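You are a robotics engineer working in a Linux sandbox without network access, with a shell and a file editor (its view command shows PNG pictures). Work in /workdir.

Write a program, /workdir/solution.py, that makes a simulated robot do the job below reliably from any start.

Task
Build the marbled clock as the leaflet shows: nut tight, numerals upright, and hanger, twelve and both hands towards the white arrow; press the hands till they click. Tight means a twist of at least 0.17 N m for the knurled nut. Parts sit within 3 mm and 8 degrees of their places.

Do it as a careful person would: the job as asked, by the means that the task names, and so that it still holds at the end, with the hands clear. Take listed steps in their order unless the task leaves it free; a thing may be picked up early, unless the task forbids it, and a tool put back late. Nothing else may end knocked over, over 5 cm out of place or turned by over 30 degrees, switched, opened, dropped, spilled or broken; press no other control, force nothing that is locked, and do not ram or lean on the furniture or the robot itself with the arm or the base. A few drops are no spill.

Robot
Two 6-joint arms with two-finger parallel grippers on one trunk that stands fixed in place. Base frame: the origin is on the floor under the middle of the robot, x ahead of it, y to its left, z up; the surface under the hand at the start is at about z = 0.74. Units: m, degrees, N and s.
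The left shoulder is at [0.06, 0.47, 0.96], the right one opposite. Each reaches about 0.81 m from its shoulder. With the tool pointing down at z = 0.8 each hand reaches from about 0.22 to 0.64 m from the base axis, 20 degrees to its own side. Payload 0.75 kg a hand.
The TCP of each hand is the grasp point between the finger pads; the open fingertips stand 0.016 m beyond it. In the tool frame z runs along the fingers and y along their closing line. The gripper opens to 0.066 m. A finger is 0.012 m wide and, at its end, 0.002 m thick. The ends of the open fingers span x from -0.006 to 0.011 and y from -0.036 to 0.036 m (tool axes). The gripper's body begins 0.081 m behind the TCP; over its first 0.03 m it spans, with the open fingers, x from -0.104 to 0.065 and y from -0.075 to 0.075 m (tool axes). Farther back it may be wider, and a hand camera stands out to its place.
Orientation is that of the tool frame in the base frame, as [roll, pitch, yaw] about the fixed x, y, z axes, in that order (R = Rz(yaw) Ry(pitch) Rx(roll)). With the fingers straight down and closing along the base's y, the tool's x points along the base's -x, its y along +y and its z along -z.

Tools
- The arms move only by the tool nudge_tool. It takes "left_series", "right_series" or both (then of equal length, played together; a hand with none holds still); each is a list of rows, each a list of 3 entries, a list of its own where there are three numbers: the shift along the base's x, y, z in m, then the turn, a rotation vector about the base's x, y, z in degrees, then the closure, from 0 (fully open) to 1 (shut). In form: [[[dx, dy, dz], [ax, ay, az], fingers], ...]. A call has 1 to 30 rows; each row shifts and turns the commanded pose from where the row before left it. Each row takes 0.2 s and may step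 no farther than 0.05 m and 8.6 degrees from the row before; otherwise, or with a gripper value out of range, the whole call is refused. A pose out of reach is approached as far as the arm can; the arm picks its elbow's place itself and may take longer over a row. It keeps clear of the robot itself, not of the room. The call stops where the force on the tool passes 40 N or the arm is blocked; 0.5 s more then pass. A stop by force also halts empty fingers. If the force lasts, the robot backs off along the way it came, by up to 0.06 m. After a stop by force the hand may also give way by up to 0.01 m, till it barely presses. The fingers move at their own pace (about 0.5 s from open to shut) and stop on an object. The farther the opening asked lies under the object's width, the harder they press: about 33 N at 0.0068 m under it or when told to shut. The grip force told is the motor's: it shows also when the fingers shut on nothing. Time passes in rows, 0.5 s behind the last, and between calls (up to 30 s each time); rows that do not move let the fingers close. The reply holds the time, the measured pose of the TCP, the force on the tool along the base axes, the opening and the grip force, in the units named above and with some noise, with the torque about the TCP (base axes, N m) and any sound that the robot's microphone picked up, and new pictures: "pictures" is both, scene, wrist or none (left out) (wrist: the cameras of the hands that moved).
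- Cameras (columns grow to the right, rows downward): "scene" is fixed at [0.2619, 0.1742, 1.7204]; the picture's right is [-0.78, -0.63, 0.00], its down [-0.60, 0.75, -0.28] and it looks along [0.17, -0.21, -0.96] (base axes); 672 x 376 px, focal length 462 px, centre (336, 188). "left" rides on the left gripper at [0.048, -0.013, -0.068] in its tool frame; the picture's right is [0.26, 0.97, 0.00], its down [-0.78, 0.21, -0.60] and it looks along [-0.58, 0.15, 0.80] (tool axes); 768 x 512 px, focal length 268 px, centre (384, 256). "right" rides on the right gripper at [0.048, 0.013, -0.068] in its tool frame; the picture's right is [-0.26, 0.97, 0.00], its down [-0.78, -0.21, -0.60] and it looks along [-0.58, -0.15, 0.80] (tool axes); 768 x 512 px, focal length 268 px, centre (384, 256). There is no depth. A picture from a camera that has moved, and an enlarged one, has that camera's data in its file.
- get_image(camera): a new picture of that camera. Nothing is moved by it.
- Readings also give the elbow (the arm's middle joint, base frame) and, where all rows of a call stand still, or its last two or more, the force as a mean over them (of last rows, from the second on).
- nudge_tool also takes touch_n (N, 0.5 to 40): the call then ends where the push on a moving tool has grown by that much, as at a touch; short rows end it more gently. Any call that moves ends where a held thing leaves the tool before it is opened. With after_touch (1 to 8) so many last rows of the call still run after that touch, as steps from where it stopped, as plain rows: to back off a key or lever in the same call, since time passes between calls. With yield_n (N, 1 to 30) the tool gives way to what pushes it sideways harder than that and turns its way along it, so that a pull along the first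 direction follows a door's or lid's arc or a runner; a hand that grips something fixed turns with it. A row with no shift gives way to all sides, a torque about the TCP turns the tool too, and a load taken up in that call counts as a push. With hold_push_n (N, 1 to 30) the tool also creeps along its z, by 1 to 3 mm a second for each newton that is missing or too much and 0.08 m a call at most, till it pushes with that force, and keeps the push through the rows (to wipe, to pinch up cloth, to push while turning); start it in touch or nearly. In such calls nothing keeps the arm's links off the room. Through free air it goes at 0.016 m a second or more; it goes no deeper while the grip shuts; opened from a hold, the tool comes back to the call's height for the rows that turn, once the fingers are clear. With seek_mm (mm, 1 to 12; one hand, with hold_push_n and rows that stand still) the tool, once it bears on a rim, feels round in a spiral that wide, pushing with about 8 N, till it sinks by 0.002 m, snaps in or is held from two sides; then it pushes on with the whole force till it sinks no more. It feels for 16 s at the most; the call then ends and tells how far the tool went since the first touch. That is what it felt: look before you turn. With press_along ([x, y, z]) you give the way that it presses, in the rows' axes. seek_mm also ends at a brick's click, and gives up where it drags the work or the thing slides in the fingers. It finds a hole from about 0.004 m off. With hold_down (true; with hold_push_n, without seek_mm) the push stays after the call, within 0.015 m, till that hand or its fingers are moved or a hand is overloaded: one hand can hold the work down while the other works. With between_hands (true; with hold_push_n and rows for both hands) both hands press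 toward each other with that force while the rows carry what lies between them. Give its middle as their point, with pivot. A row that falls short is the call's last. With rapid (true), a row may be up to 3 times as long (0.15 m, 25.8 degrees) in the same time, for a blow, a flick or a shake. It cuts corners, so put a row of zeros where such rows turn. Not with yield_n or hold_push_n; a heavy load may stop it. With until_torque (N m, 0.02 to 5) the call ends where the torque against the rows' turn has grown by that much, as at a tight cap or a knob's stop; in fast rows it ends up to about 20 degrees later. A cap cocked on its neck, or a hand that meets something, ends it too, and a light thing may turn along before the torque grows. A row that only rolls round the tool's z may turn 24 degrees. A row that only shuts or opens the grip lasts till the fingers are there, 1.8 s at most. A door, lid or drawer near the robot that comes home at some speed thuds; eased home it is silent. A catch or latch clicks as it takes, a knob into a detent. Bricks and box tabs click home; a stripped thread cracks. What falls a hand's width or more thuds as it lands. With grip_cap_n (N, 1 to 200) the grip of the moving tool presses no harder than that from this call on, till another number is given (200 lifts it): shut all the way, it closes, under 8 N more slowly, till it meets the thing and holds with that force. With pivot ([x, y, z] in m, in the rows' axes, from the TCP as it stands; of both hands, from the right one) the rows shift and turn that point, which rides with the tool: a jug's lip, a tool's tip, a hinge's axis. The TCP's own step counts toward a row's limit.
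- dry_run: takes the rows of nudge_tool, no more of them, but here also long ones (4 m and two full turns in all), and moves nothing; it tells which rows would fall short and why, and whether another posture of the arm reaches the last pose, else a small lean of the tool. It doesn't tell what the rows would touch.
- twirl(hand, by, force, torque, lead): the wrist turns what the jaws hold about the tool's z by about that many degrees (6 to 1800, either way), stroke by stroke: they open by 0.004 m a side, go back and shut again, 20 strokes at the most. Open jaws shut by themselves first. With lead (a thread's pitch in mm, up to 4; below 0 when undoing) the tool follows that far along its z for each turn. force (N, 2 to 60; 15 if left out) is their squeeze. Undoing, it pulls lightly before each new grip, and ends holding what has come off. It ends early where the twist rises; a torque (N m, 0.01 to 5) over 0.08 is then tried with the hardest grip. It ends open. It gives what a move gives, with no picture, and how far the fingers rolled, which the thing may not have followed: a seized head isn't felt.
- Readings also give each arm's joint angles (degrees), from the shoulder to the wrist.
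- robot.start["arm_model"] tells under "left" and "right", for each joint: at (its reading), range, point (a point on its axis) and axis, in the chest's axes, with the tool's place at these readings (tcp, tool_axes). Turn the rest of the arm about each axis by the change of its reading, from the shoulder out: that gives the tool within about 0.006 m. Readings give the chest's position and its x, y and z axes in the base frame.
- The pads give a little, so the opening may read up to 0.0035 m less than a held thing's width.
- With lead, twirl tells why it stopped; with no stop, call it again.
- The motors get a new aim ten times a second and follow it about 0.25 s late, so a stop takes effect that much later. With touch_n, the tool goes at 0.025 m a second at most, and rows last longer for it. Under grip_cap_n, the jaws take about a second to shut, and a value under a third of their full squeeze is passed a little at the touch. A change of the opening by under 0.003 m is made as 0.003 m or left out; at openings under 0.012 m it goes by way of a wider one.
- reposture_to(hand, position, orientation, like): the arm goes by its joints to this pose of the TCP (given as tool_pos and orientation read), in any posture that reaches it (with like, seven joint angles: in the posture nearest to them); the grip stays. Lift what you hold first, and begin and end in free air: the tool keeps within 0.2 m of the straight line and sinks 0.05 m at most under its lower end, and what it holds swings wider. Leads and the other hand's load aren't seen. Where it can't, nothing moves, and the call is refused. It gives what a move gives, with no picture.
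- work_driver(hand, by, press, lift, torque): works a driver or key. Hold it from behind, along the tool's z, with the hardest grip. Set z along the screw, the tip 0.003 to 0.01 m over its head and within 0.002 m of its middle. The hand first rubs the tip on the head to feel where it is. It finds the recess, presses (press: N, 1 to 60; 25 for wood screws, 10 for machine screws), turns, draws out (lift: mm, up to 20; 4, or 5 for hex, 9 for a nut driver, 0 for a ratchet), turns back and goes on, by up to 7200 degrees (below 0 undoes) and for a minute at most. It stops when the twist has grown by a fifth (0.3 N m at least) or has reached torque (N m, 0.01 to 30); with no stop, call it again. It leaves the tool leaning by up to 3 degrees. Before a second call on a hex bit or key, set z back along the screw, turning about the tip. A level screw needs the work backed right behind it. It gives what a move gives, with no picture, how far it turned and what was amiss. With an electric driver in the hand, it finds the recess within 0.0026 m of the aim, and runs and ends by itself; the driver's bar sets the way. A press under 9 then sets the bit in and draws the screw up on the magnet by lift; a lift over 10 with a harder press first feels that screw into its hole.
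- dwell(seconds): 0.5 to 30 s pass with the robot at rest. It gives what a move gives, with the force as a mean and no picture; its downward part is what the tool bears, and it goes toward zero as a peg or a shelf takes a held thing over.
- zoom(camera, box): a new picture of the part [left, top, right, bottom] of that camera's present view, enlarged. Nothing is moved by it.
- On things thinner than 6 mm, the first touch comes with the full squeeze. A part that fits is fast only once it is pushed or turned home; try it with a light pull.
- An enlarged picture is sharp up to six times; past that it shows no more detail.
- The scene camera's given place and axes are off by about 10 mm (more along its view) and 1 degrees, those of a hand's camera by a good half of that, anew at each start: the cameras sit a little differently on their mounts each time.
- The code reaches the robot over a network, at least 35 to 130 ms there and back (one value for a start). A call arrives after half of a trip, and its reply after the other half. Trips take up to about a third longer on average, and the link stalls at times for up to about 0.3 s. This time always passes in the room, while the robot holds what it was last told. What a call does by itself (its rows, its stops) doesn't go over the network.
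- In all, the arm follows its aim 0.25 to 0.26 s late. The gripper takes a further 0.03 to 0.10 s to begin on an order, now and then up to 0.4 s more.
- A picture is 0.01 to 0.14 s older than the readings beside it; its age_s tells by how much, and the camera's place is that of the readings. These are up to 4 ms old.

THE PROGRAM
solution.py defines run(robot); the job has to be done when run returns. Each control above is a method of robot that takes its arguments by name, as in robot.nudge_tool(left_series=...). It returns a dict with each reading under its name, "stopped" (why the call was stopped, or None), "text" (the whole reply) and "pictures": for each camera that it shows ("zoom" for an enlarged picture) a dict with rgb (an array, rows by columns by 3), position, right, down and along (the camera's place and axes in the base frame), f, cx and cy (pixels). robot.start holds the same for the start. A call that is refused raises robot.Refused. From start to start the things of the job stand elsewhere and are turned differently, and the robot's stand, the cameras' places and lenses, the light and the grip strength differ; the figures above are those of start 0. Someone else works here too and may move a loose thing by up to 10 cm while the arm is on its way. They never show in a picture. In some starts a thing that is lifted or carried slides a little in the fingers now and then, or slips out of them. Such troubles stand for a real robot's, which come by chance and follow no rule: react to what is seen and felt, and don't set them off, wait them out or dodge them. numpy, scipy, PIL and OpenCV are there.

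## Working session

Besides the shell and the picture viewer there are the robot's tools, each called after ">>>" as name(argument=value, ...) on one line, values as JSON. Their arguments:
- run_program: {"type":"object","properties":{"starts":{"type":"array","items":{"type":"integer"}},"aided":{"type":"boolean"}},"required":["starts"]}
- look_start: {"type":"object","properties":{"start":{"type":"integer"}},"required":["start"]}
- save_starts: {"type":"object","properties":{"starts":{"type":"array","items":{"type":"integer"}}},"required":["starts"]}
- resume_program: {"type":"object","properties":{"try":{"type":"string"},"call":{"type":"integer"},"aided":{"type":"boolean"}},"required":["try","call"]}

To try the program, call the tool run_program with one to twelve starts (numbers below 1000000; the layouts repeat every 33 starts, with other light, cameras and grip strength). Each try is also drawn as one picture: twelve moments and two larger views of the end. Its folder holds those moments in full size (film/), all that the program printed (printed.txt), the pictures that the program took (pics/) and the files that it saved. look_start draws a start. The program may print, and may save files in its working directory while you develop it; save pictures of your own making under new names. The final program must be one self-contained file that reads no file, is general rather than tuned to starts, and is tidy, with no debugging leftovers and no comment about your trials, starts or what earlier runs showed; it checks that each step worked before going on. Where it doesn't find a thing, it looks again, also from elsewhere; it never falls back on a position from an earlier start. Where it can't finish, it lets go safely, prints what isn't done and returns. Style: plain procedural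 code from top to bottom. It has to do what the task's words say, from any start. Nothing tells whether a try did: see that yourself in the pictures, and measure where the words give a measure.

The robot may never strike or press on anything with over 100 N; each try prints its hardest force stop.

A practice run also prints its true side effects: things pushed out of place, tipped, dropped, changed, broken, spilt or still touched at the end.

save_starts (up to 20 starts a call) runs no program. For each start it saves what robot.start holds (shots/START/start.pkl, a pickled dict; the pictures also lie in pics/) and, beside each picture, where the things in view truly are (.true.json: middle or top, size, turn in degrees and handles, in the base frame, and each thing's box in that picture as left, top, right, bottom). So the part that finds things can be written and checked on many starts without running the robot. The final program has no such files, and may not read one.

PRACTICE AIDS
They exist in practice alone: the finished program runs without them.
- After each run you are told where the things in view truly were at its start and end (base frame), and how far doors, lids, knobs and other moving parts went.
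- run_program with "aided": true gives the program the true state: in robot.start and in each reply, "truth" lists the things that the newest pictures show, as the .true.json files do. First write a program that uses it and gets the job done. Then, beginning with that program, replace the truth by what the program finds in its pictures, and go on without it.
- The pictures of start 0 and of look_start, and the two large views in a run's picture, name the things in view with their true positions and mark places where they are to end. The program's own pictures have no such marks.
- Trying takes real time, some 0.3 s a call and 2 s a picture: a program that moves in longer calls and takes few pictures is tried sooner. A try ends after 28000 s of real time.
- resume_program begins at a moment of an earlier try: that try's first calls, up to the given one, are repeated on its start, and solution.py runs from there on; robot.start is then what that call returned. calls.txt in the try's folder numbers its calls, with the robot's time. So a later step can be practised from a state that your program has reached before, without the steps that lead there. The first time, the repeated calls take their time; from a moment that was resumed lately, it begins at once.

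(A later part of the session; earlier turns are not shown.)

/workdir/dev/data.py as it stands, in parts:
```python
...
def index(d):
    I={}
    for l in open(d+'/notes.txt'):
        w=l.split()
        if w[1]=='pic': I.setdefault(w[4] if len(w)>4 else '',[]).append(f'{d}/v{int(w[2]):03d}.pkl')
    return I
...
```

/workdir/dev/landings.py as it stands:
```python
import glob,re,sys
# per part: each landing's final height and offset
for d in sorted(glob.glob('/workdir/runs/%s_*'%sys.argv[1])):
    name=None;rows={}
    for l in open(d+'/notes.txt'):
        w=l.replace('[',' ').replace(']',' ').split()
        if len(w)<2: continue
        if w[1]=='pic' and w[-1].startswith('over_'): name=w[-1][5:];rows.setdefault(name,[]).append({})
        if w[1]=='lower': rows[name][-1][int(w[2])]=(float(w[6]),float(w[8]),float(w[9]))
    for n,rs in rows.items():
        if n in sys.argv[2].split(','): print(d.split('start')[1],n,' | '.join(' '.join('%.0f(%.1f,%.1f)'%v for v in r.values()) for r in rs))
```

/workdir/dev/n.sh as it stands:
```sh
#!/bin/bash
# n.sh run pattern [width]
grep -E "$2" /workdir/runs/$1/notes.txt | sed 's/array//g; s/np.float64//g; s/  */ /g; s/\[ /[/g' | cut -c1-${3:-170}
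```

>>> run_program(starts=[1,2,4,5,6,7,9,20,22,25,29,31], aided=true)

```text
start 1: the program ran to its end; ended at 1554 s after 1213 calls; force stops 0; side effects: none; picture: runs/041_start1/film.png
truly, at the start (base frame, m): clock hanger middle [0.555, 0.065, 0.761], turned -90.0 degrees; rubber washer middle [0.555, 0.0, 0.761], turned 90.0 degrees; marbled clock face middle [0.45, 0.405, 0.786], turned -65.0 degrees; numeral twelve peg middle [0.546, 0.241, 0.76], turned 57.0 degrees; numeral three peg middle [0.551, 0.182, 0.76], turned 39.0 degrees; numeral six peg middle [0.511, -0.062, 0.76], turned -152.0 degrees; numeral nine peg middle [0.297, -0.019, 0.76], turned 50.0 degrees; knurled nut middle [0.622, 0.077, 0.752], turned -68.0 degrees; hour hand middle [0.408, -0.068, 0.756], turned 34.0 degrees; minute hand middle [0.49, 0.289, 0.757], turned 143.0 degrees; folded paint shirt middle [0.43, -0.235, 0.771], turned -89.0 degrees; folded paint shirt middle [0.44, -0.231, 0.75], turned -91.0 degrees; clock movement middle [0.45, 0.2, 0.78], turned -90.0 degrees; green lesson board middle [0.45, 0.2, 0.761], turned -90.0 degrees
truly, at the end (base frame, m): marbled clock face middle [0.451, 0.199, 0.778], turned -91.0 degrees; numeral twelve peg middle [0.513, 0.199, 0.783], turned -91.0 degrees; numeral three peg middle [0.45, 0.138, 0.783], turned -91.0 degrees; numeral six peg middle [0.389, 0.201, 0.783], turned -91.0 degrees; numeral nine peg middle [0.452, 0.261, 0.783], turned -89.0 degrees; knurled nut middle [0.451, 0.2, 0.786], turned -65.0 degrees; hour hand middle [0.463, 0.199, 0.797], turned -91.0 degrees; minute hand middle [0.472, 0.199, 0.808], turned -91.0 degrees; thick pin middle [0.415, 0.586, 0.774],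 turned 90.0 degrees; thin pin middle [0.455, 0.626, 0.774], turned 90.0 degrees; pin block middle [0.395, 0.605, 0.753], turned -90.0 degrees; clamp knob middle [0.535, 0.605, 0.749], turned 90.0 degrees; folded paint shirt middle [0.43, -0.235, 0.771], turned -89.0 degrees; folded paint shirt middle [0.44, -0.231, 0.75], turned -91.0 degrees; green lesson board middle [0.45, 0.2, 0.761], turned -90.0 degrees

start 2: the program ran to its end; ended at 1507 s after 1196 calls; force stops 0; side effects: none; picture: runs/041_start2/film.png
truly, at the start (base frame, m): clock hanger middle [0.555, -0.085, 0.761], turned -90.0 degrees; rubber washer middle [0.555, -0.15, 0.761], turned 90.0 degrees; marbled clock face middle [0.45, 0.255, 0.786], turned -65.0 degrees; numeral twelve peg middle [0.422, 0.133, 0.76], turned 144.0 degrees; numeral three peg middle [0.444, -0.028, 0.76], turned -34.0 degrees; numeral six peg middle [0.541, -0.233, 0.76], turned 112.0 degrees; numeral nine peg middle [0.365, -0.117, 0.76], turned -4.0 degrees; knurled nut middle [0.324, -0.054, 0.756], turned 29.0 degrees; hour hand middle [0.427, -0.194, 0.756], turned -24.0 degrees; minute hand middle [0.63, -0.164, 0.745], turned -8.0 degrees; folded paint shirt middle [0.43, -0.385, 0.771], turned -89.0 degrees; clock movement middle [0.45, 0.05, 0.78], turned -90.0 degrees; folded paint shirt middle [0.44, -0.381, 0.75], turned -91.0 degrees; green lesson board middle [0.45, 0.05, 0.761], turned -90.0 degrees; thin pin middle [0.336, 0.435, 0.774], turned 90.0 degrees
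truly, at the end (base frame, m): marbled clock face middle [0.45, 0.051, 0.778], turned -91.0 degrees; numeral twelve peg middle [0.512, 0.05, 0.783], turned -91.0 degrees; numeral three peg middle [0.45, -0.011, 0.783], turned -91.0 degrees; numeral six peg middle [0.389, 0.052, 0.783], turned -91.0 degrees; numeral nine peg middle [0.451, 0.113, 0.783], turned -91.0 degrees; knurled nut middle [0.451, 0.051, 0.786], turned 21.0 degrees; hour hand middle [0.463, 0.05, 0.797], turned -91.0 degrees; minute hand middle [0.472, 0.05, 0.808], turned -91.0 degrees; thin pin middle [0.416, 0.475, 0.774], turned 90.0 degrees; thin pin middle [0.455, 0.476, 0.774], turned 90.0 degrees; thin pin middle [0.336, 0.435, 0.774], turned 90.0 degrees; thick pin middle [0.374, 0.435, 0.774], turned 90.0 degrees; thick pin middle [0.415, 0.436, 0.774], turned 90.0 degrees; pin block middle [0.395, 0.455, 0.753], turned -90.0 degrees; folded paint shirt middle [0.43, -0.385, 0.771], turned -89.0 degrees; folded paint shirt middle [0.44, -0.381, 0.75], turned -91.0 degrees

start 4: the program ran to its end; ended at 1715 s after 1275 calls; force stops 2, the hardest at 40 N; side effects: none; picture: runs/041_start4/film.png
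truly, at the start (base frame, m): clock hanger middle [0.505, -0.035, 0.761], turned -90.0 degrees; rubber washer middle [0.505, -0.1, 0.761], turned 90.0 degrees; marbled clock face middle [0.4, 0.305, 0.786], turned -65.0 degrees; numeral twelve peg middle [0.471, 0.192, 0.76], turned 140.0 degrees; numeral three peg middle [0.573, -0.192, 0.748], turned 73.0 degrees; numeral six peg middle [0.305, 0.103, 0.76], turned -120.0 degrees; numeral nine peg middle [0.554, 0.067, 0.76], turned -74.0 degrees; knurled nut middle [0.31, -0.164, 0.756], turned -160.0 degrees; hour hand middle [0.575, -0.041, 0.744], turned -157.0 degrees; minute hand middle [0.27, 0.201, 0.757], turned 20.0 degrees; clock movement middle [0.4, 0.1, 0.78], turned -90.0 degrees; green lesson board middle [0.4, 0.1, 0.761], turned -90.0 degrees; folded paint shirt middle [0.38, -0.335, 0.771], turned -89.0 degrees; folded paint shirt middle [0.39, -0.331, 0.75], turned -91.0 degrees; leaflet middle [0.717, 0.066, 0.873], turned -88.0 degrees; thin pin middle [0.286, 0.485, 0.774], turned 90.0 degrees
truly, at the end (base frame, m): marbled clock face middle [0.4, 0.1, 0.778], turned -88.0 degrees; numeral twelve peg middle [0.462, 0.102, 0.783], turned -88.0 degrees; numeral three peg middle [0.401, 0.038, 0.783], turned -89.0 degrees; numeral six peg middle [0.338, 0.099, 0.783], turned -88.0 degrees; numeral nine peg middle [0.398, 0.162, 0.783], turned -89.0 degrees; knurled nut middle [0.4, 0.1, 0.786], turned -76.0 degrees; hour hand middle [0.412, 0.1, 0.797], turned -90.0 degrees; minute hand middle [0.421, 0.101, 0.808], turned -89.0 degrees; thick pin middle [0.365, 0.486, 0.774], turned 90.0 degrees; pin block middle [0.345, 0.505, 0.753], turned -90.0 degrees; clamp knob middle [0.485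, 0.505, 0.749], turned 90.0 degrees; folded paint shirt middle [0.38, -0.335, 0.771], turned -89.0 degrees; folded paint shirt middle [0.39, -0.331, 0.75], turned -91.0 degrees; yellow paint shirt middle [0.699, -0.358, 0.776], its own corners (two of the hem, then the upper outer ends) [[0.695, -0.279, 0.745], [0.703, -0.351, 0.745], [0.601, -0.407, 0.745], [0.776, -0.303, 0.745]], the middle of its top edge [0.676, -0.442, 0.749], 21% lying open; shirt basket middle [0.69, -0.355, 0.782], turned 180.0 degrees

start 5: the program ran to its end; ended at 1958 s after 1620 calls; force stops 0; side effects: none; picture: runs/041_start5/film.png
truly, at the start (base frame, m): clock hanger middle [0.555, -0.085, 0.761], turned -90.0 degrees; rubber washer middle [0.555, -0.15, 0.761], turned 90.0 degrees; marbled clock face middle [0.45, 0.255, 0.786], turned -65.0 degrees; numeral twelve peg middle [0.36, 0.132, 0.76], turned -2.0 degrees; numeral three peg middle [0.671, -0.21, 0.748], turned -166.0 degrees; numeral six peg middle [0.303, -0.034, 0.76], turned -146.0 degrees; numeral nine peg middle [0.497, -0.097, 0.76], turned -60.0 degrees; knurled nut middle [0.527, -0.233, 0.756], turned 119.0 degrees; hour hand middle [0.526, 0.039, 0.756], turned -21.0 degrees; minute hand middle [0.48, 0.118, 0.757], turned -100.0 degrees; clock movement middle [0.45, 0.05, 0.78], turned -90.0 degrees; green lesson board middle [0.45, 0.05, 0.761], turned -90.0 degrees; folded paint shirt middle [0.43, -0.385, 0.771], turned -89.0 degrees; folded paint shirt middle [0.44, -0.38, 0.75], turned -91.0 degrees; thin pin middle [0.336, 0.435, 0.774], turned 90.0 degrees; thick pin middle [0.374, 0.436, 0.774], turned 90.0 degrees
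truly, at the end (base frame, m): marbled clock face middle [0.452, 0.049, 0.778], turned -91.0 degrees; numeral twelve peg middle [0.513, 0.048, 0.783], turned -91.0 degrees; numeral three peg middle [0.451, -0.013, 0.783], turned -91.0 degrees; numeral six peg middle [0.39, 0.049, 0.783], turned -91.0 degrees; numeral nine peg middle [0.452, 0.11, 0.783], turned -91.0 degrees; knurled nut middle [0.451, 0.049, 0.786], turned 162.0 degrees; hour hand middle [0.463, 0.049, 0.797], turned -89.0 degrees; minute hand middle [0.472, 0.049, 0.808], turned -91.0 degrees; thin pin middle [0.416, 0.475, 0.774], turned 90.0 degrees; thin pin middle [0.455, 0.476, 0.774], turned 90.0 degrees; thin pin middle [0.336, 0.435, 0.774], turned 90.0 degrees; thick pin middle [0.374, 0.436, 0.774], turned 90.0 degrees; thick pin middle [0.415, 0.436, 0.774], turned 90.0 degrees; pin block middle [0.395, 0.455, 0.753], turned -90.0 degrees; folded paint shirt middle [0.43, -0.385, 0.771], turned -89.0 degrees; folded paint shirt middle [0.44, -0.38, 0.75], turned -91.0 degrees

start 6: the program ran to its end; ended at 1476 s after 1165 calls; force stops 0; side effects: none; picture: runs/041_start6/film.png
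truly, at the start (base frame, m): clock hanger middle [0.555, -0.085, 0.761], turned -90.0 degrees; rubber washer middle [0.555, -0.15, 0.761], turned 90.0 degrees; marbled clock face middle [0.45, 0.255, 0.786], turned -65.0 degrees; numeral twelve peg middle [0.368, 0.064, 0.76], turned -75.0 degrees; numeral three peg middle [0.312, 0.169, 0.76], turned -139.0 degrees; numeral six peg middle [0.577, 0.041, 0.76], turned 154.0 degrees; numeral nine peg middle [0.335, -0.043, 0.76], turned -83.0 degrees; knurled nut middle [0.387, -0.133, 0.756], turned 135.0 degrees; hour hand middle [0.617, 0.119, 0.747], turned -91.0 degrees; minute hand middle [0.421, -0.052, 0.757], turned 99.0 degrees; thick pin middle [0.415, 0.436, 0.774], turned 90.0 degrees; thick pin middle [0.374, 0.436, 0.774], turned 90.0 degrees; thin pin middle [0.455, 0.476, 0.774], turned 90.0 degrees; thin pin middle [0.416, 0.475, 0.774], turned 90.0 degrees; thin pin middle [0.336, 0.435, 0.774], turned 90.0 degrees; guide peg middle [0.374, 0.475, 0.765], turned 90.0 degrees
truly, at the end (base frame, m): marbled clock face middle [0.451, 0.05, 0.778], turned -90.0 degrees; numeral twelve peg middle [0.512, 0.05, 0.783], turned -90.0 degrees; numeral three peg middle [0.451, -0.012, 0.783], turned -90.0 degrees; numeral six peg middle [0.389, 0.05, 0.783], turned -90.0 degrees; numeral nine peg middle [0.45, 0.112, 0.783], turned -90.0 degrees; knurled nut middle [0.45, 0.05, 0.786], turned 146.0 degrees; hour hand middle [0.462, 0.05, 0.797], turned -90.0 degrees; minute hand middle [0.471, 0.05, 0.808], turned -90.0 degrees; thin pin middle [0.336, 0.435, 0.774], turned 90.0 degrees; thick pin middle [0.415, 0.436, 0.774], turned 90.0 degrees; pin block middle [0.395, 0.455, 0.753], turned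 -90.0 degrees; folded paint shirt middle [0.43, -0.385, 0.771], turned -89.0 degrees; clamp knob middle [0.535, 0.455, 0.749], turned 90.0 degrees; folded paint shirt middle [0.44, -0.38, 0.75], turned -91.0 degrees; comb bar middle [0.525, 0.73, 0.826], turned -90.0 degrees; comb handle middle [0.332, 0.73, 0.772], turned -90.0 degrees

start 7: the program ran to its end; ended at 1950 s after 1550 calls; force stops 0; side effects: none; picture: runs/041_start7/film.png
truly, at the start (base frame, m): clock hanger middle [0.555, -0.135, 0.761], turned -90.0 degrees; rubber washer middle [0.555, -0.2, 0.761], turned 90.0 degrees; marbled clock face middle [0.45, 0.205, 0.786], turned -65.0 degrees; numeral twelve peg middle [0.327, -0.268, 0.76], turned -71.0 degrees; numeral three peg middle [0.385, 0.021, 0.76], turned -5.0 degrees; numeral six peg middle [0.52, -0.048, 0.76], turned -19.0 degrees; numeral nine peg middle [0.44, 0.099, 0.76], turned -62.0 degrees; knurled nut middle [0.559, 0.042, 0.756], turned -52.0 degrees; hour hand middle [0.341, 0.104, 0.756], turned 65.0 degrees; minute hand middle [0.626, -0.21, 0.746], turned -92.0 degrees; thin pin middle [0.336, 0.385, 0.774], turned 90.0 degrees; thick pin middle [0.374, 0.385, 0.774], turned 90.0 degrees; thick pin middle [0.415, 0.386, 0.774], turned 90.0 degrees; thin pin middle [0.416, 0.425, 0.774], turned 90.0 degrees; thick pin middle [0.335, 0.424, 0.774], turned 90.0 degrees; guide peg middle [0.374, 0.425, 0.765], turned 90.0 degrees
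truly, at the end (base frame, m): marbled clock face middle [0.45, 0.0, 0.778], turned -91.0 degrees; numeral twelve peg middle [0.512, -0.001, 0.783], turned -91.0 degrees; numeral three peg middle [0.449, -0.062, 0.783], turned -91.0 degrees; numeral six peg middle [0.388, 0.001, 0.783], turned -91.0 degrees; numeral nine peg middle [0.451, 0.062, 0.783], turned -91.0 degrees; knurled nut middle [0.45, 0.0, 0.786], turned -86.0 degrees; hour hand middle [0.462, 0.0, 0.797], turned -90.0 degrees; minute hand middle [0.471, 0.0, 0.808], turned -90.0 degrees; thin pin middle [0.416, 0.425, 0.774], turned 90.0 degrees; thin pin middle [0.455, 0.426, 0.774], turned 90.0 degrees; thick pin middle [0.335, 0.424, 0.774], turned 90.0 degrees; guide peg middle [0.374, 0.425, 0.765], turned 90.0 degrees; thin pin middle [0.336, 0.385, 0.774], turned 90.0 degrees; thick pin middle [0.374, 0.385, 0.774], turned 90.0 degrees; thick pin middle [0.415, 0.386, 0.774], turned 90.0 degrees; folded paint shirt middle [0.43, -0.435, 0.771], turned -89.0 degrees

start 9: the program ran to its end; ended at 617 s after 426 calls; force stops 0; side effects: none; picture: runs/041_start9/film.png
truly, at the start (base frame, m): clock hanger middle [0.555, -0.085, 0.761], turned -90.0 degrees; rubber washer middle [0.555, -0.15, 0.761], turned 90.0 degrees; marbled clock face middle [0.45, 0.255, 0.786], turned -65.0 degrees; numeral twelve peg middle [0.536, 0.159, 0.76], turned 123.0 degrees; numeral three peg middle [0.649, 0.069, 0.748], turned 177.0 degrees; numeral six peg middle [0.397, -0.086, 0.76], turned 81.0 degrees; numeral nine peg middle [0.3, -0.189, 0.76], turned -57.0 degrees; knurled nut middle [0.616, -0.032, 0.752], turned -33.0 degrees; hour hand middle [0.31, -0.003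, 0.756], turned 92.0 degrees; minute hand middle [0.543, 0.017, 0.757], turned -133.0 degrees; clock movement middle [0.45, 0.05, 0.78], turned -90.0 degrees; green lesson board middle [0.45, 0.05, 0.761], turned -90.0 degrees; thin pin middle [0.336, 0.435, 0.774], turned 90.0 degrees; thick pin middle [0.374, 0.435, 0.774], turned 90.0 degrees; thick pin middle [0.415, 0.436, 0.774], turned 90.0 degrees; thin pin middle [0.416, 0.475, 0.774], turned 90.0 degrees
truly, at the end (base frame, m): marbled clock face middle [0.45, 0.049, 0.778], turned -89.0 degrees; numeral twelve peg middle [0.536, 0.159, 0.76], turned 123.0 degrees; numeral three peg middle [0.649, 0.069, 0.748], turned 177.0 degrees; numeral six peg middle [0.397, -0.086, 0.76], turned 81.0 degrees; numeral nine peg middle [0.3, -0.189, 0.76], turned -57.0 degrees; knurled nut middle [0.636, -0.027, 0.744], turned -25.0 degrees; hour hand middle [0.31, -0.003, 0.756], turned 92.0 degrees; minute hand middle [0.33, 0.115, 0.757], turned 0.0 degrees; thin pin middle [0.416, 0.475, 0.774], turned 90.0 degrees; thin pin middle [0.455, 0.476, 0.774], turned 90.0 degrees; thick pin middle [0.335, 0.474, 0.774], turned 90.0 degrees; thin pin middle [0.336, 0.435, 0.774], turned 90.0 degrees; thick pin middle [0.374, 0.435, 0.774], turned 90.0 degrees; thick pin middle [0.415, 0.436, 0.774], turned 90.0 degrees; guide peg middle [0.374, 0.475, 0.765], turned 90.0 degrees; pin block middle [0.395, 0.455, 0.753], turned -90.0 degrees
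failed nut

start 20: the program ran to its end; ended at 1643 s after 1345 calls; force stops 0; side effects: none; picture: runs/041_start20/film.png
truly, at the start (base frame, m): clock hanger middle [0.555, -0.185, 0.761], turned -90.0 degrees; rubber washer middle [0.555, -0.25, 0.761], turned 90.0 degrees; marbled clock face middle [0.45, 0.155, 0.786], turned -65.0 degrees; numeral twelve peg middle [0.291, -0.131, 0.76], turned 179.0 degrees; numeral three peg middle [0.422, -0.307, 0.76], turned -117.0 degrees; numeral six peg middle [0.261, -0.187, 0.751], turned 158.0 degrees; numeral nine peg middle [0.337, -0.021, 0.76], turned -159.0 degrees; knurled nut middle [0.373, -0.184, 0.756], turned -127.0 degrees; hour hand middle [0.638, -0.147, 0.744], turned 160.0 degrees; minute hand middle [0.312, -0.251, 0.757], turned 117.0 degrees; clock movement middle [0.45, -0.05, 0.78], turned -90.0 degrees; folded paint shirt middle [0.43, -0.485, 0.771], turned -89.0 degrees; green lesson board middle [0.45, -0.05, 0.761], turned -90.0 degrees; folded paint shirt middle [0.44, -0.481, 0.75], turned -91.0 degrees; thin pin middle [0.336, 0.335, 0.774], turned 90.0 degrees; thick pin middle [0.374, 0.335, 0.774], turned 90.0 degrees
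truly, at the end (base frame, m): marbled clock face middle [0.45, -0.05, 0.778], turned -91.0 degrees; numeral twelve peg middle [0.512, -0.052, 0.783], turned -91.0 degrees; numeral three peg middle [0.449, -0.112, 0.783], turned -91.0 degrees; numeral six peg middle [0.388, -0.048, 0.783], turned -91.0 degrees; numeral nine peg middle [0.452, 0.012, 0.783], turned -92.0 degrees; knurled nut middle [0.45, -0.05, 0.786], turned -109.0 degrees; hour hand middle [0.462, -0.05, 0.797], turned -91.0 degrees; minute hand middle [0.471, -0.05, 0.808], turned -90.0 degrees; folded paint shirt middle [0.43, -0.485, 0.771], turned -89.0 degrees; folded paint shirt middle [0.44, -0.481, 0.75], turned -91.0 degrees; leaflet middle [0.734, 0.63, 0.873], turned -90.0 degrees; yellow paint shirt middle [0.749, -0.508, 0.776], its own corners (two of the hem, then the upper outer ends) [[0.745, -0.429, 0.745], [0.753, -0.501, 0.745], [0.651, -0.557, 0.745], [0.826, -0.453, 0.745]], the middle of its top edge [0.726, -0.592, 0.749], 21% lying open; shirt basket middle [0.74, -0.505, 0.782], turned 180.0 degrees

start 22: the program ran to its end; ended at 2588 s after 2099 calls; force stops 8, the hardest at 58 N; side effects: none; picture: runs/041_start22/film.png
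truly, at the start (base frame, m): clock hanger middle [0.505, -0.085, 0.761], turned -90.0 degrees; rubber washer middle [0.505, -0.15, 0.761], turned 90.0 degrees; marbled clock face middle [0.4, 0.255, 0.786], turned -65.0 degrees; numeral twelve peg middle [0.372, 0.159, 0.76], turned 151.0 degrees; numeral three peg middle [0.453, 0.16, 0.76], turned -128.0 degrees; numeral six peg middle [0.3, 0.069, 0.76], turned -132.0 degrees; numeral nine peg middle [0.282, -0.125, 0.76], turned 36.0 degrees; knurled nut middle [0.503, -0.238, 0.756], turned -89.0 degrees; hour hand middle [0.575, 0.076, 0.747], turned -109.0 degrees; minute hand middle [0.518, 0.066, 0.757], turned -163.0 degrees; thin pin middle [0.286, 0.435, 0.774], turned 90.0 degrees; thick pin middle [0.324, 0.435, 0.774], turned 90.0 degrees; thick pin middle [0.365, 0.436, 0.774], turned 90.0 degrees; clock movement middle [0.4, 0.05, 0.78], turned -90.0 degrees; green lesson board middle [0.4, 0.05, 0.761], turned -90.0 degrees; thin pin middle [0.366, 0.475, 0.774], turned 90.0 degrees
truly, at the end (base frame, m): marbled clock face middle [0.279, 0.217, 0.778], turned 1.0 degrees; numeral twelve peg middle [0.278, 0.279, 0.783], turned 1.0 degrees; numeral three peg middle [0.341, 0.218, 0.783], turned 1.0 degrees; numeral six peg middle [0.281, 0.155, 0.783], turned 1.0 degrees; numeral nine peg middle [0.217, 0.216, 0.783], turned 1.0 degrees; knurled nut middle [0.279, 0.217, 0.786], turned -51.0 degrees; hour hand middle [0.279, 0.229, 0.797], turned 1.0 degrees; minute hand middle [0.278, 0.238, 0.808], turned 2.0 degrees; thin pin middle [0.405, 0.476, 0.774], turned 90.0 degrees; thin pin middle [0.366, 0.475, 0.774], turned 90.0 degrees; thick pin middle [0.365, 0.436, 0.774], turned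 90.0 degrees; thick pin middle [0.324, 0.435, 0.774], turned 90.0 degrees; guide peg middle [0.324, 0.475, 0.765], turned 90.0 degrees; thin pin middle [0.286, 0.435, 0.774], turned 90.0 degrees; thick pin middle [0.285, 0.474, 0.774], turned 90.0 degrees; pin block middle [0.345, 0.455, 0.753], turned -90.0 degrees
failed minute

start 25: the program ran to its end; ended at 1620 s after 1234 calls; force stops 0; side effects: none; picture: runs/041_start25/film.png
truly, at the start (base frame, m): clock hanger middle [0.555, -0.085, 0.761], turned -90.0 degrees; rubber washer middle [0.555, -0.15, 0.761], turned 90.0 degrees; marbled clock face middle [0.45, 0.255, 0.786], turned -65.0 degrees; numeral twelve peg middle [0.411, -0.022, 0.76], turned 1.0 degrees; numeral three peg middle [0.291, 0.058, 0.76], turned 63.0 degrees; numeral six peg middle [0.542, 0.011, 0.76], turned -5.0 degrees; numeral nine peg middle [0.624, -0.253, 0.748], turned 75.0 degrees; knurled nut middle [0.438, -0.219, 0.756], turned 85.0 degrees; hour hand middle [0.347, -0.139, 0.756], turned -32.0 degrees; minute hand middle [0.318, -0.008, 0.757], turned 176.0 degrees; folded paint shirt middle [0.43, -0.385, 0.771], turned -89.0 degrees; folded paint shirt middle [0.44, -0.381, 0.75], turned -91.0 degrees; clock movement middle [0.45, 0.05, 0.78], turned -90.0 degrees; green lesson board middle [0.45, 0.05, 0.761], turned -90.0 degrees
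truly, at the end (base frame, m): marbled clock face middle [0.45, 0.05, 0.778], turned -88.0 degrees; numeral twelve peg middle [0.511, 0.051, 0.783], turned -88.0 degrees; numeral three peg middle [0.451, -0.012, 0.783], turned -88.0 degrees; numeral six peg middle [0.388, 0.049, 0.783], turned -89.0 degrees; numeral nine peg middle [0.448, 0.112, 0.783], turned -88.0 degrees; knurled nut middle [0.45, 0.05, 0.786], turned 122.0 degrees; hour hand middle [0.462, 0.05, 0.797], turned -89.0 degrees; minute hand middle [0.471, 0.05, 0.808], turned -89.0 degrees; thin pin middle [0.416, 0.475, 0.774], turned 90.0 degrees; thin pin middle [0.455, 0.476, 0.774], turned 90.0 degrees; thin pin middle [0.336, 0.435, 0.774], turned 90.0 degrees; thick pin middle [0.374, 0.435, 0.774], turned 90.0 degrees; thick pin middle [0.415, 0.436, 0.774], turned 90.0 degrees; pin block middle [0.395, 0.455, 0.753], turned -90.0 degrees; folded paint shirt middle [0.43, -0.385, 0.771], turned -89.0 degrees; clamp knob middle [0.535, 0.455, 0.749], turned 90.0 degrees

start 29: the program ran to its end; ended at 2407 s after 1963 calls; force stops 0; side effects: none; picture: runs/041_start29/film.png
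truly, at the start (base frame, m): clock hanger middle [0.505, -0.135, 0.761], turned -90.0 degrees; rubber washer middle [0.505, -0.2, 0.761], turned 90.0 degrees; marbled clock face middle [0.4, 0.205, 0.786], turned -65.0 degrees; numeral twelve peg middle [0.592, -0.266, 0.748], turned -176.0 degrees; numeral three peg middle [0.609, -0.063, 0.748], turned -111.0 degrees; numeral six peg middle [0.365, -0.062, 0.76], turned 175.0 degrees; numeral nine peg middle [0.448, -0.067, 0.76], turned -27.0 degrees; knurled nut middle [0.315, -0.078, 0.756], turned -135.0 degrees; hour hand middle [0.374, -0.207, 0.756], turned -44.0 degrees; minute hand middle [0.455, 0.093, 0.757], turned 7.0 degrees; clock movement middle [0.4, 0.0, 0.78], turned -90.0 degrees; green lesson board middle [0.4, 0.0, 0.761], turned -90.0 degrees; thin pin middle [0.286, 0.385, 0.774], turned 90.0 degrees; thick pin middle [0.324, 0.385, 0.774], turned 90.0 degrees; thick pin middle [0.365, 0.386, 0.774], turned 90.0 degrees; thin pin middle [0.366, 0.425, 0.774], turned 90.0 degrees
truly, at the end (base frame, m): marbled clock face middle [0.401, 0.001, 0.778], turned -90.0 degrees; numeral twelve peg middle [0.462, 0.0, 0.783], turned -90.0 degrees; numeral three peg middle [0.401, -0.061, 0.783], turned -90.0 degrees; numeral six peg middle [0.339, 0.001, 0.783], turned -90.0 degrees; numeral nine peg middle [0.401, 0.062, 0.783], turned -90.0 degrees; knurled nut middle [0.4, 0.0, 0.786], turned 172.0 degrees; hour hand middle [0.412, 0.0, 0.797], turned -90.0 degrees; minute hand middle [0.421, 0.0, 0.808], turned -91.0 degrees; thin pin middle [0.405, 0.426, 0.774], turned 90.0 degrees; folded paint shirt middle [0.38, -0.435, 0.771], turned -89.0 degrees; thick pin middle [0.365, 0.386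, 0.774], turned 90.0 degrees; thick pin middle [0.285, 0.424, 0.774], turned 90.0 degrees; thick pin middle [0.324, 0.385, 0.774], turned 90.0 degrees; thin pin middle [0.286, 0.385, 0.774], turned 90.0 degrees; folded paint shirt middle [0.39, -0.431, 0.75], turned -91.0 degrees; pin block middle [0.345, 0.405, 0.753], turned -90.0 degrees

start 31: the program ran to its end; ended at 780 s after 550 calls; force stops 2, the hardest at 47 N; side effects: none; picture: runs/041_start31/film.png
truly, at the start (base frame, m): clock hanger middle [0.505, -0.135, 0.761], turned -90.0 degrees; rubber washer middle [0.505, -0.2, 0.761], turned 90.0 degrees; marbled clock face middle [0.4, 0.205, 0.786], turned -65.0 degrees; numeral twelve peg middle [0.552, -0.187, 0.76], turned -27.0 degrees; numeral three peg middle [0.279, -0.083, 0.76], turned -54.0 degrees; numeral six peg middle [0.551, -0.041, 0.76], turned 46.0 degrees; numeral nine peg middle [0.349, 0.108, 0.76], turned -134.0 degrees; knurled nut middle [0.572, -0.122, 0.752], turned -98.0 degrees; hour hand middle [0.503, 0.069, 0.756], turned -78.0 degrees; minute hand middle [0.301, -0.023, 0.757], turned 75.0 degrees; clock movement middle [0.4, 0.0, 0.78], turned -90.0 degrees; green lesson board middle [0.4, 0.0, 0.761], turned -90.0 degrees; folded paint shirt middle [0.38, -0.435, 0.771], turned -89.0 degrees; folded paint shirt middle [0.39, -0.431, 0.75], turned -91.0 degrees; thin pin middle [0.286, 0.385, 0.774], turned 90.0 degrees; thick pin middle [0.324, 0.385, 0.774], turned 90.0 degrees
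truly, at the end (base frame, m): clock hanger middle [0.272, -0.248, 0.77], turned 54.0 degrees; rubber washer middle [0.505, -0.2, 0.761], turned 90.0 degrees; marbled clock face middle [0.4, 0.205, 0.786], turned -65.0 degrees; numeral twelve peg middle [0.552, -0.187, 0.76], turned -27.0 degrees; numeral three peg middle [0.279, -0.083, 0.76], turned -54.0 degrees; numeral six peg middle [0.551, -0.041, 0.76], turned 46.0 degrees; numeral nine peg middle [0.349, 0.108, 0.76], turned -134.0 degrees; knurled nut middle [0.572, -0.122, 0.752], turned -98.0 degrees; hour hand middle [0.503, 0.07, 0.756], turned -78.0 degrees; minute hand middle [0.301, -0.022, 0.757], turned 75.0 degrees; thin pin middle [0.405, 0.426, 0.774], turned 90.0 degrees; thin pin middle [0.366, 0.425, 0.774], turned 90.0 degrees; folded paint shirt middle [0.38, -0.435, 0.771], turned -89.0 degrees; thick pin middle [0.365, 0.386, 0.774], turned 90.0 degrees; guide peg middle [0.324, 0.425, 0.765], turned 90.0 degrees; thick pin middle [0.324, 0.385, 0.774], turned 90.0 degrees
failed hanger
```

```bash
cd /workdir; cat > dev/brief.py <<'EOF'
import glob,re,sys
for d in sorted(glob.glob('/workdir/runs/%s_*'%sys.argv[1]),key=lambda d:int(d.split('start')[1])):
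    out=[];yaw=''
    for l in open(d+'/notes.txt'):
        w=l.split()
        if len(w)<2: continue
        if w[1]=='picked': out.append('P' + ('!' if float(w[w.index('opening')+1])<4.5 else ''))
        if w[1]=='drag': out.append('D')
        if w[1]=='REPLY' and 'left the tool' in l: out.append('^')
        elif w[1]=='REPLY' and 'None' not in l[:30]: out.append('#')
        if w[1]=='pic' and w[-1].startswith('over_'): out.append('o')
        if w[1]=='lower':
            if out[-1].isdigit(): out[-1]=w[2]
            else: out.append(w[2])
        if w[1]=='STEP':
            out.append(':'+w[2][:3]+(' ' if w[3]=='True' else 'FAIL '))
            y=re.findall(r"\('(hanger|face)', array\([^)]*\), ([-\d.]+)", l.replace('np.float64(',''))
            yaw='/'.join('%d'%float(v) for n,v in y[:2])
    print(d.split('start')[1], ''.join(out), yaw)
EOF
python3 dev/brief.py 041; K='plan|again|picked|held |targets|check |try|search|STEP|REPLY|point|press|drag'; dev/n.sh 041_start31 "$K" 170 | sed -n '/plan hanger/,$p' | head -16; python3 dev/landings.py 041 hanger | grep '^31'
```

```text
1 Po6:han Po6Po1:was PPPPo1:fac PPo1:nut :tig Po0:twe Po2:thr Po6:six Po1:nin Po1:hou Po0:min  -5/-1
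2 Po0:han Po3:was PPPo6o0:fac Po0:nut :tig Po0:twe Po2:thr Po0:six Po0:nin Po6o6o6Po2:hou PPPo0:min  -1/-1
4 Po0:han Po0:was PPo0:fac Po1:nut :tig Po0:twe PPPo1:thr Po0:six Po3:nin DPo6o##PPo2:hou Po1PPo6o0:min  0/2
5 Po0:han Po0:was PPPo4:fac P^Po1:nut :tig Po6o2:twe PPPo6o4:thr Po3:six PPo1:nin Po6o6o0:hou Po6o6o6Po2:min  3/-1
6 Po2:han Po0:was PPPo1:fac Po6o6o6Po0:nut :tig Po3:twe Po1:thr Po1:six Po0:nin PPPo3:hou Po6o0:min  0/0
7 Po3:han Po1:was PPPPo0:fac Po1:nut :tig Po1:twe Po1:thr Po6o2:six Po4:nin Po6o6o6Po6o3:hou P!PPPo6o0:min  -5/-1
9 Po6o1:han Po3:was PPo6o1:fac P!:nutFAIL  0/1
20 Po6o2:han Po3Po6o3:was Po3:fac Po1:nut :tig Po1:twe Po0:thr PPo2:six Po6o0:nin PPPo6o6o2:hou Po0:min  -3/-1
22 Po6o6o0:han Po3:was PPo2:fac Po6o6o6Po6o6o6Po0:nut :tig Po3:twe Po6o0:thr Po0:six Po6o0:nin PPPo6o0:hou Po6Po0Po1Po6o6o6########:minFAIL  92/91
25 Po2:han Po1:was PPPo1:fac Po1:nut :tig Po1:twe Po6o6o6Po6o0:thr Po0:six PPo1:nin Po2:hou Po1:min  0/2
29 Po0:han Po6o2:was PPPPo3:fac Po6o6o2:nut :tig PPPPPo2:twe PPPo6o6o6Po6o2:thr Po6o0:six Po6o0:nin Po6o6o6Po0:hou Po6o1:min  -4/0
31 Po6o1Po1Po6o6o6##:hanFAIL  144/25
 186.2 plan hanger right total 0.08 rest 0.05 lean 24.98 G [-0.82 0. 12.63] [-0. -1. 0.]
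 190.7 again hanger [-0.74 0.06 -0.19 -0.73 0.14 0.01] 1.0 0.99
 196.1 picked hanger miss [0.08 -0.19 -0.17] opening 24.8 q [44.64 43.62 83.56 -30.05 39.62 -113.07]
 199.0 held hanger [-0.49 0.15 0.09 -0.46 -0.09 -0.14] outline 0.87 share 0.95 match 1.0 opening 24.8
 199.0 targets hanger direct 0.05 staged 6.11 True
 202.5 held hanger [0.06 -0.06 0.13 0.08 0.33 0.15] outline 0.77 share 0.98 match 1.0 opening 24.8
 237.8 held hanger [0.03 0.01 -0. -0.18 0.43 0.04] outline 0.8 share 0.99 match 1.0 opening 24.8
 257.4 held hanger [-0.08 0.03 0.42 -0.14 -0.05 -0.17] outline 0.72 share 0.95 match 1.0 opening 24.8
 257.4 point 0.05 [0.24 1.38 773.02] 0.44
 266.9 check hanger [0.01 0.98 2.58 -4.47 2.43 0.93] share 0.61 match 1.0 offsets [0. 0.]
 266.9 plan hanger right total 0.96 rest 0.05 lean 22.45 G [-0.82 0. 12.63] [-0. -1. 0.]
 270.4 again hanger [0.27 0.13 -2.09 0.2 -0.5 -0.8 ] 0.89 0.97
 278.7 picked hanger miss [-0.27 -1.44 -3.43] opening 4.6 q [61.62 53.8 59.22 -26.68 61.39 -107.09]
 281.6 held hanger [-3.61 0.38 -0.8 0.44 0.78 -8.21] outline 0.93 share 1.0 match 1.0 opening 4.6
 281.6 targets hanger direct 0.04 staged 6.12 True
 282.8 held hanger [0.01 0.04 -0.28 0.31 -0.06 -0.02] outline 0.81 share 1.0 match 1.0 opening 4.6
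31 hanger 35(-0.1,-0.2) 31(1.5,4.1) 21(1.7,2.2) 21(2.2,2.5) 21(1.4,2.3) 21(2.0,2.8) 22(2.4,2.8) | 32(0.6,3.3) -1(0.1,1.4) | 9(-0.5,-0.8) 9(0.1,0.1) | 35(0.9,1.1) 34(0.7,0.1) 34(1.3,-0.5) 35(0.9,2.8) 26(-0.6,1.8) 21(1.8,1.6) 16(0.1,2.7) | 35(1.1,2.6) 9(0.3,1.9) 8(0.4,1.7) 8(1.6,3.7) 9(-0.7,2.0) 9(1.5,1.2) 8(1.0,3.4) | 32(0.4,3.6) 34(0.9,3.9) 9(1.9,-1.1) 8(3.7,2.9) 9(-0.6,0.6) 9(3.5,-1.0) 8(1.0,3.4)
```

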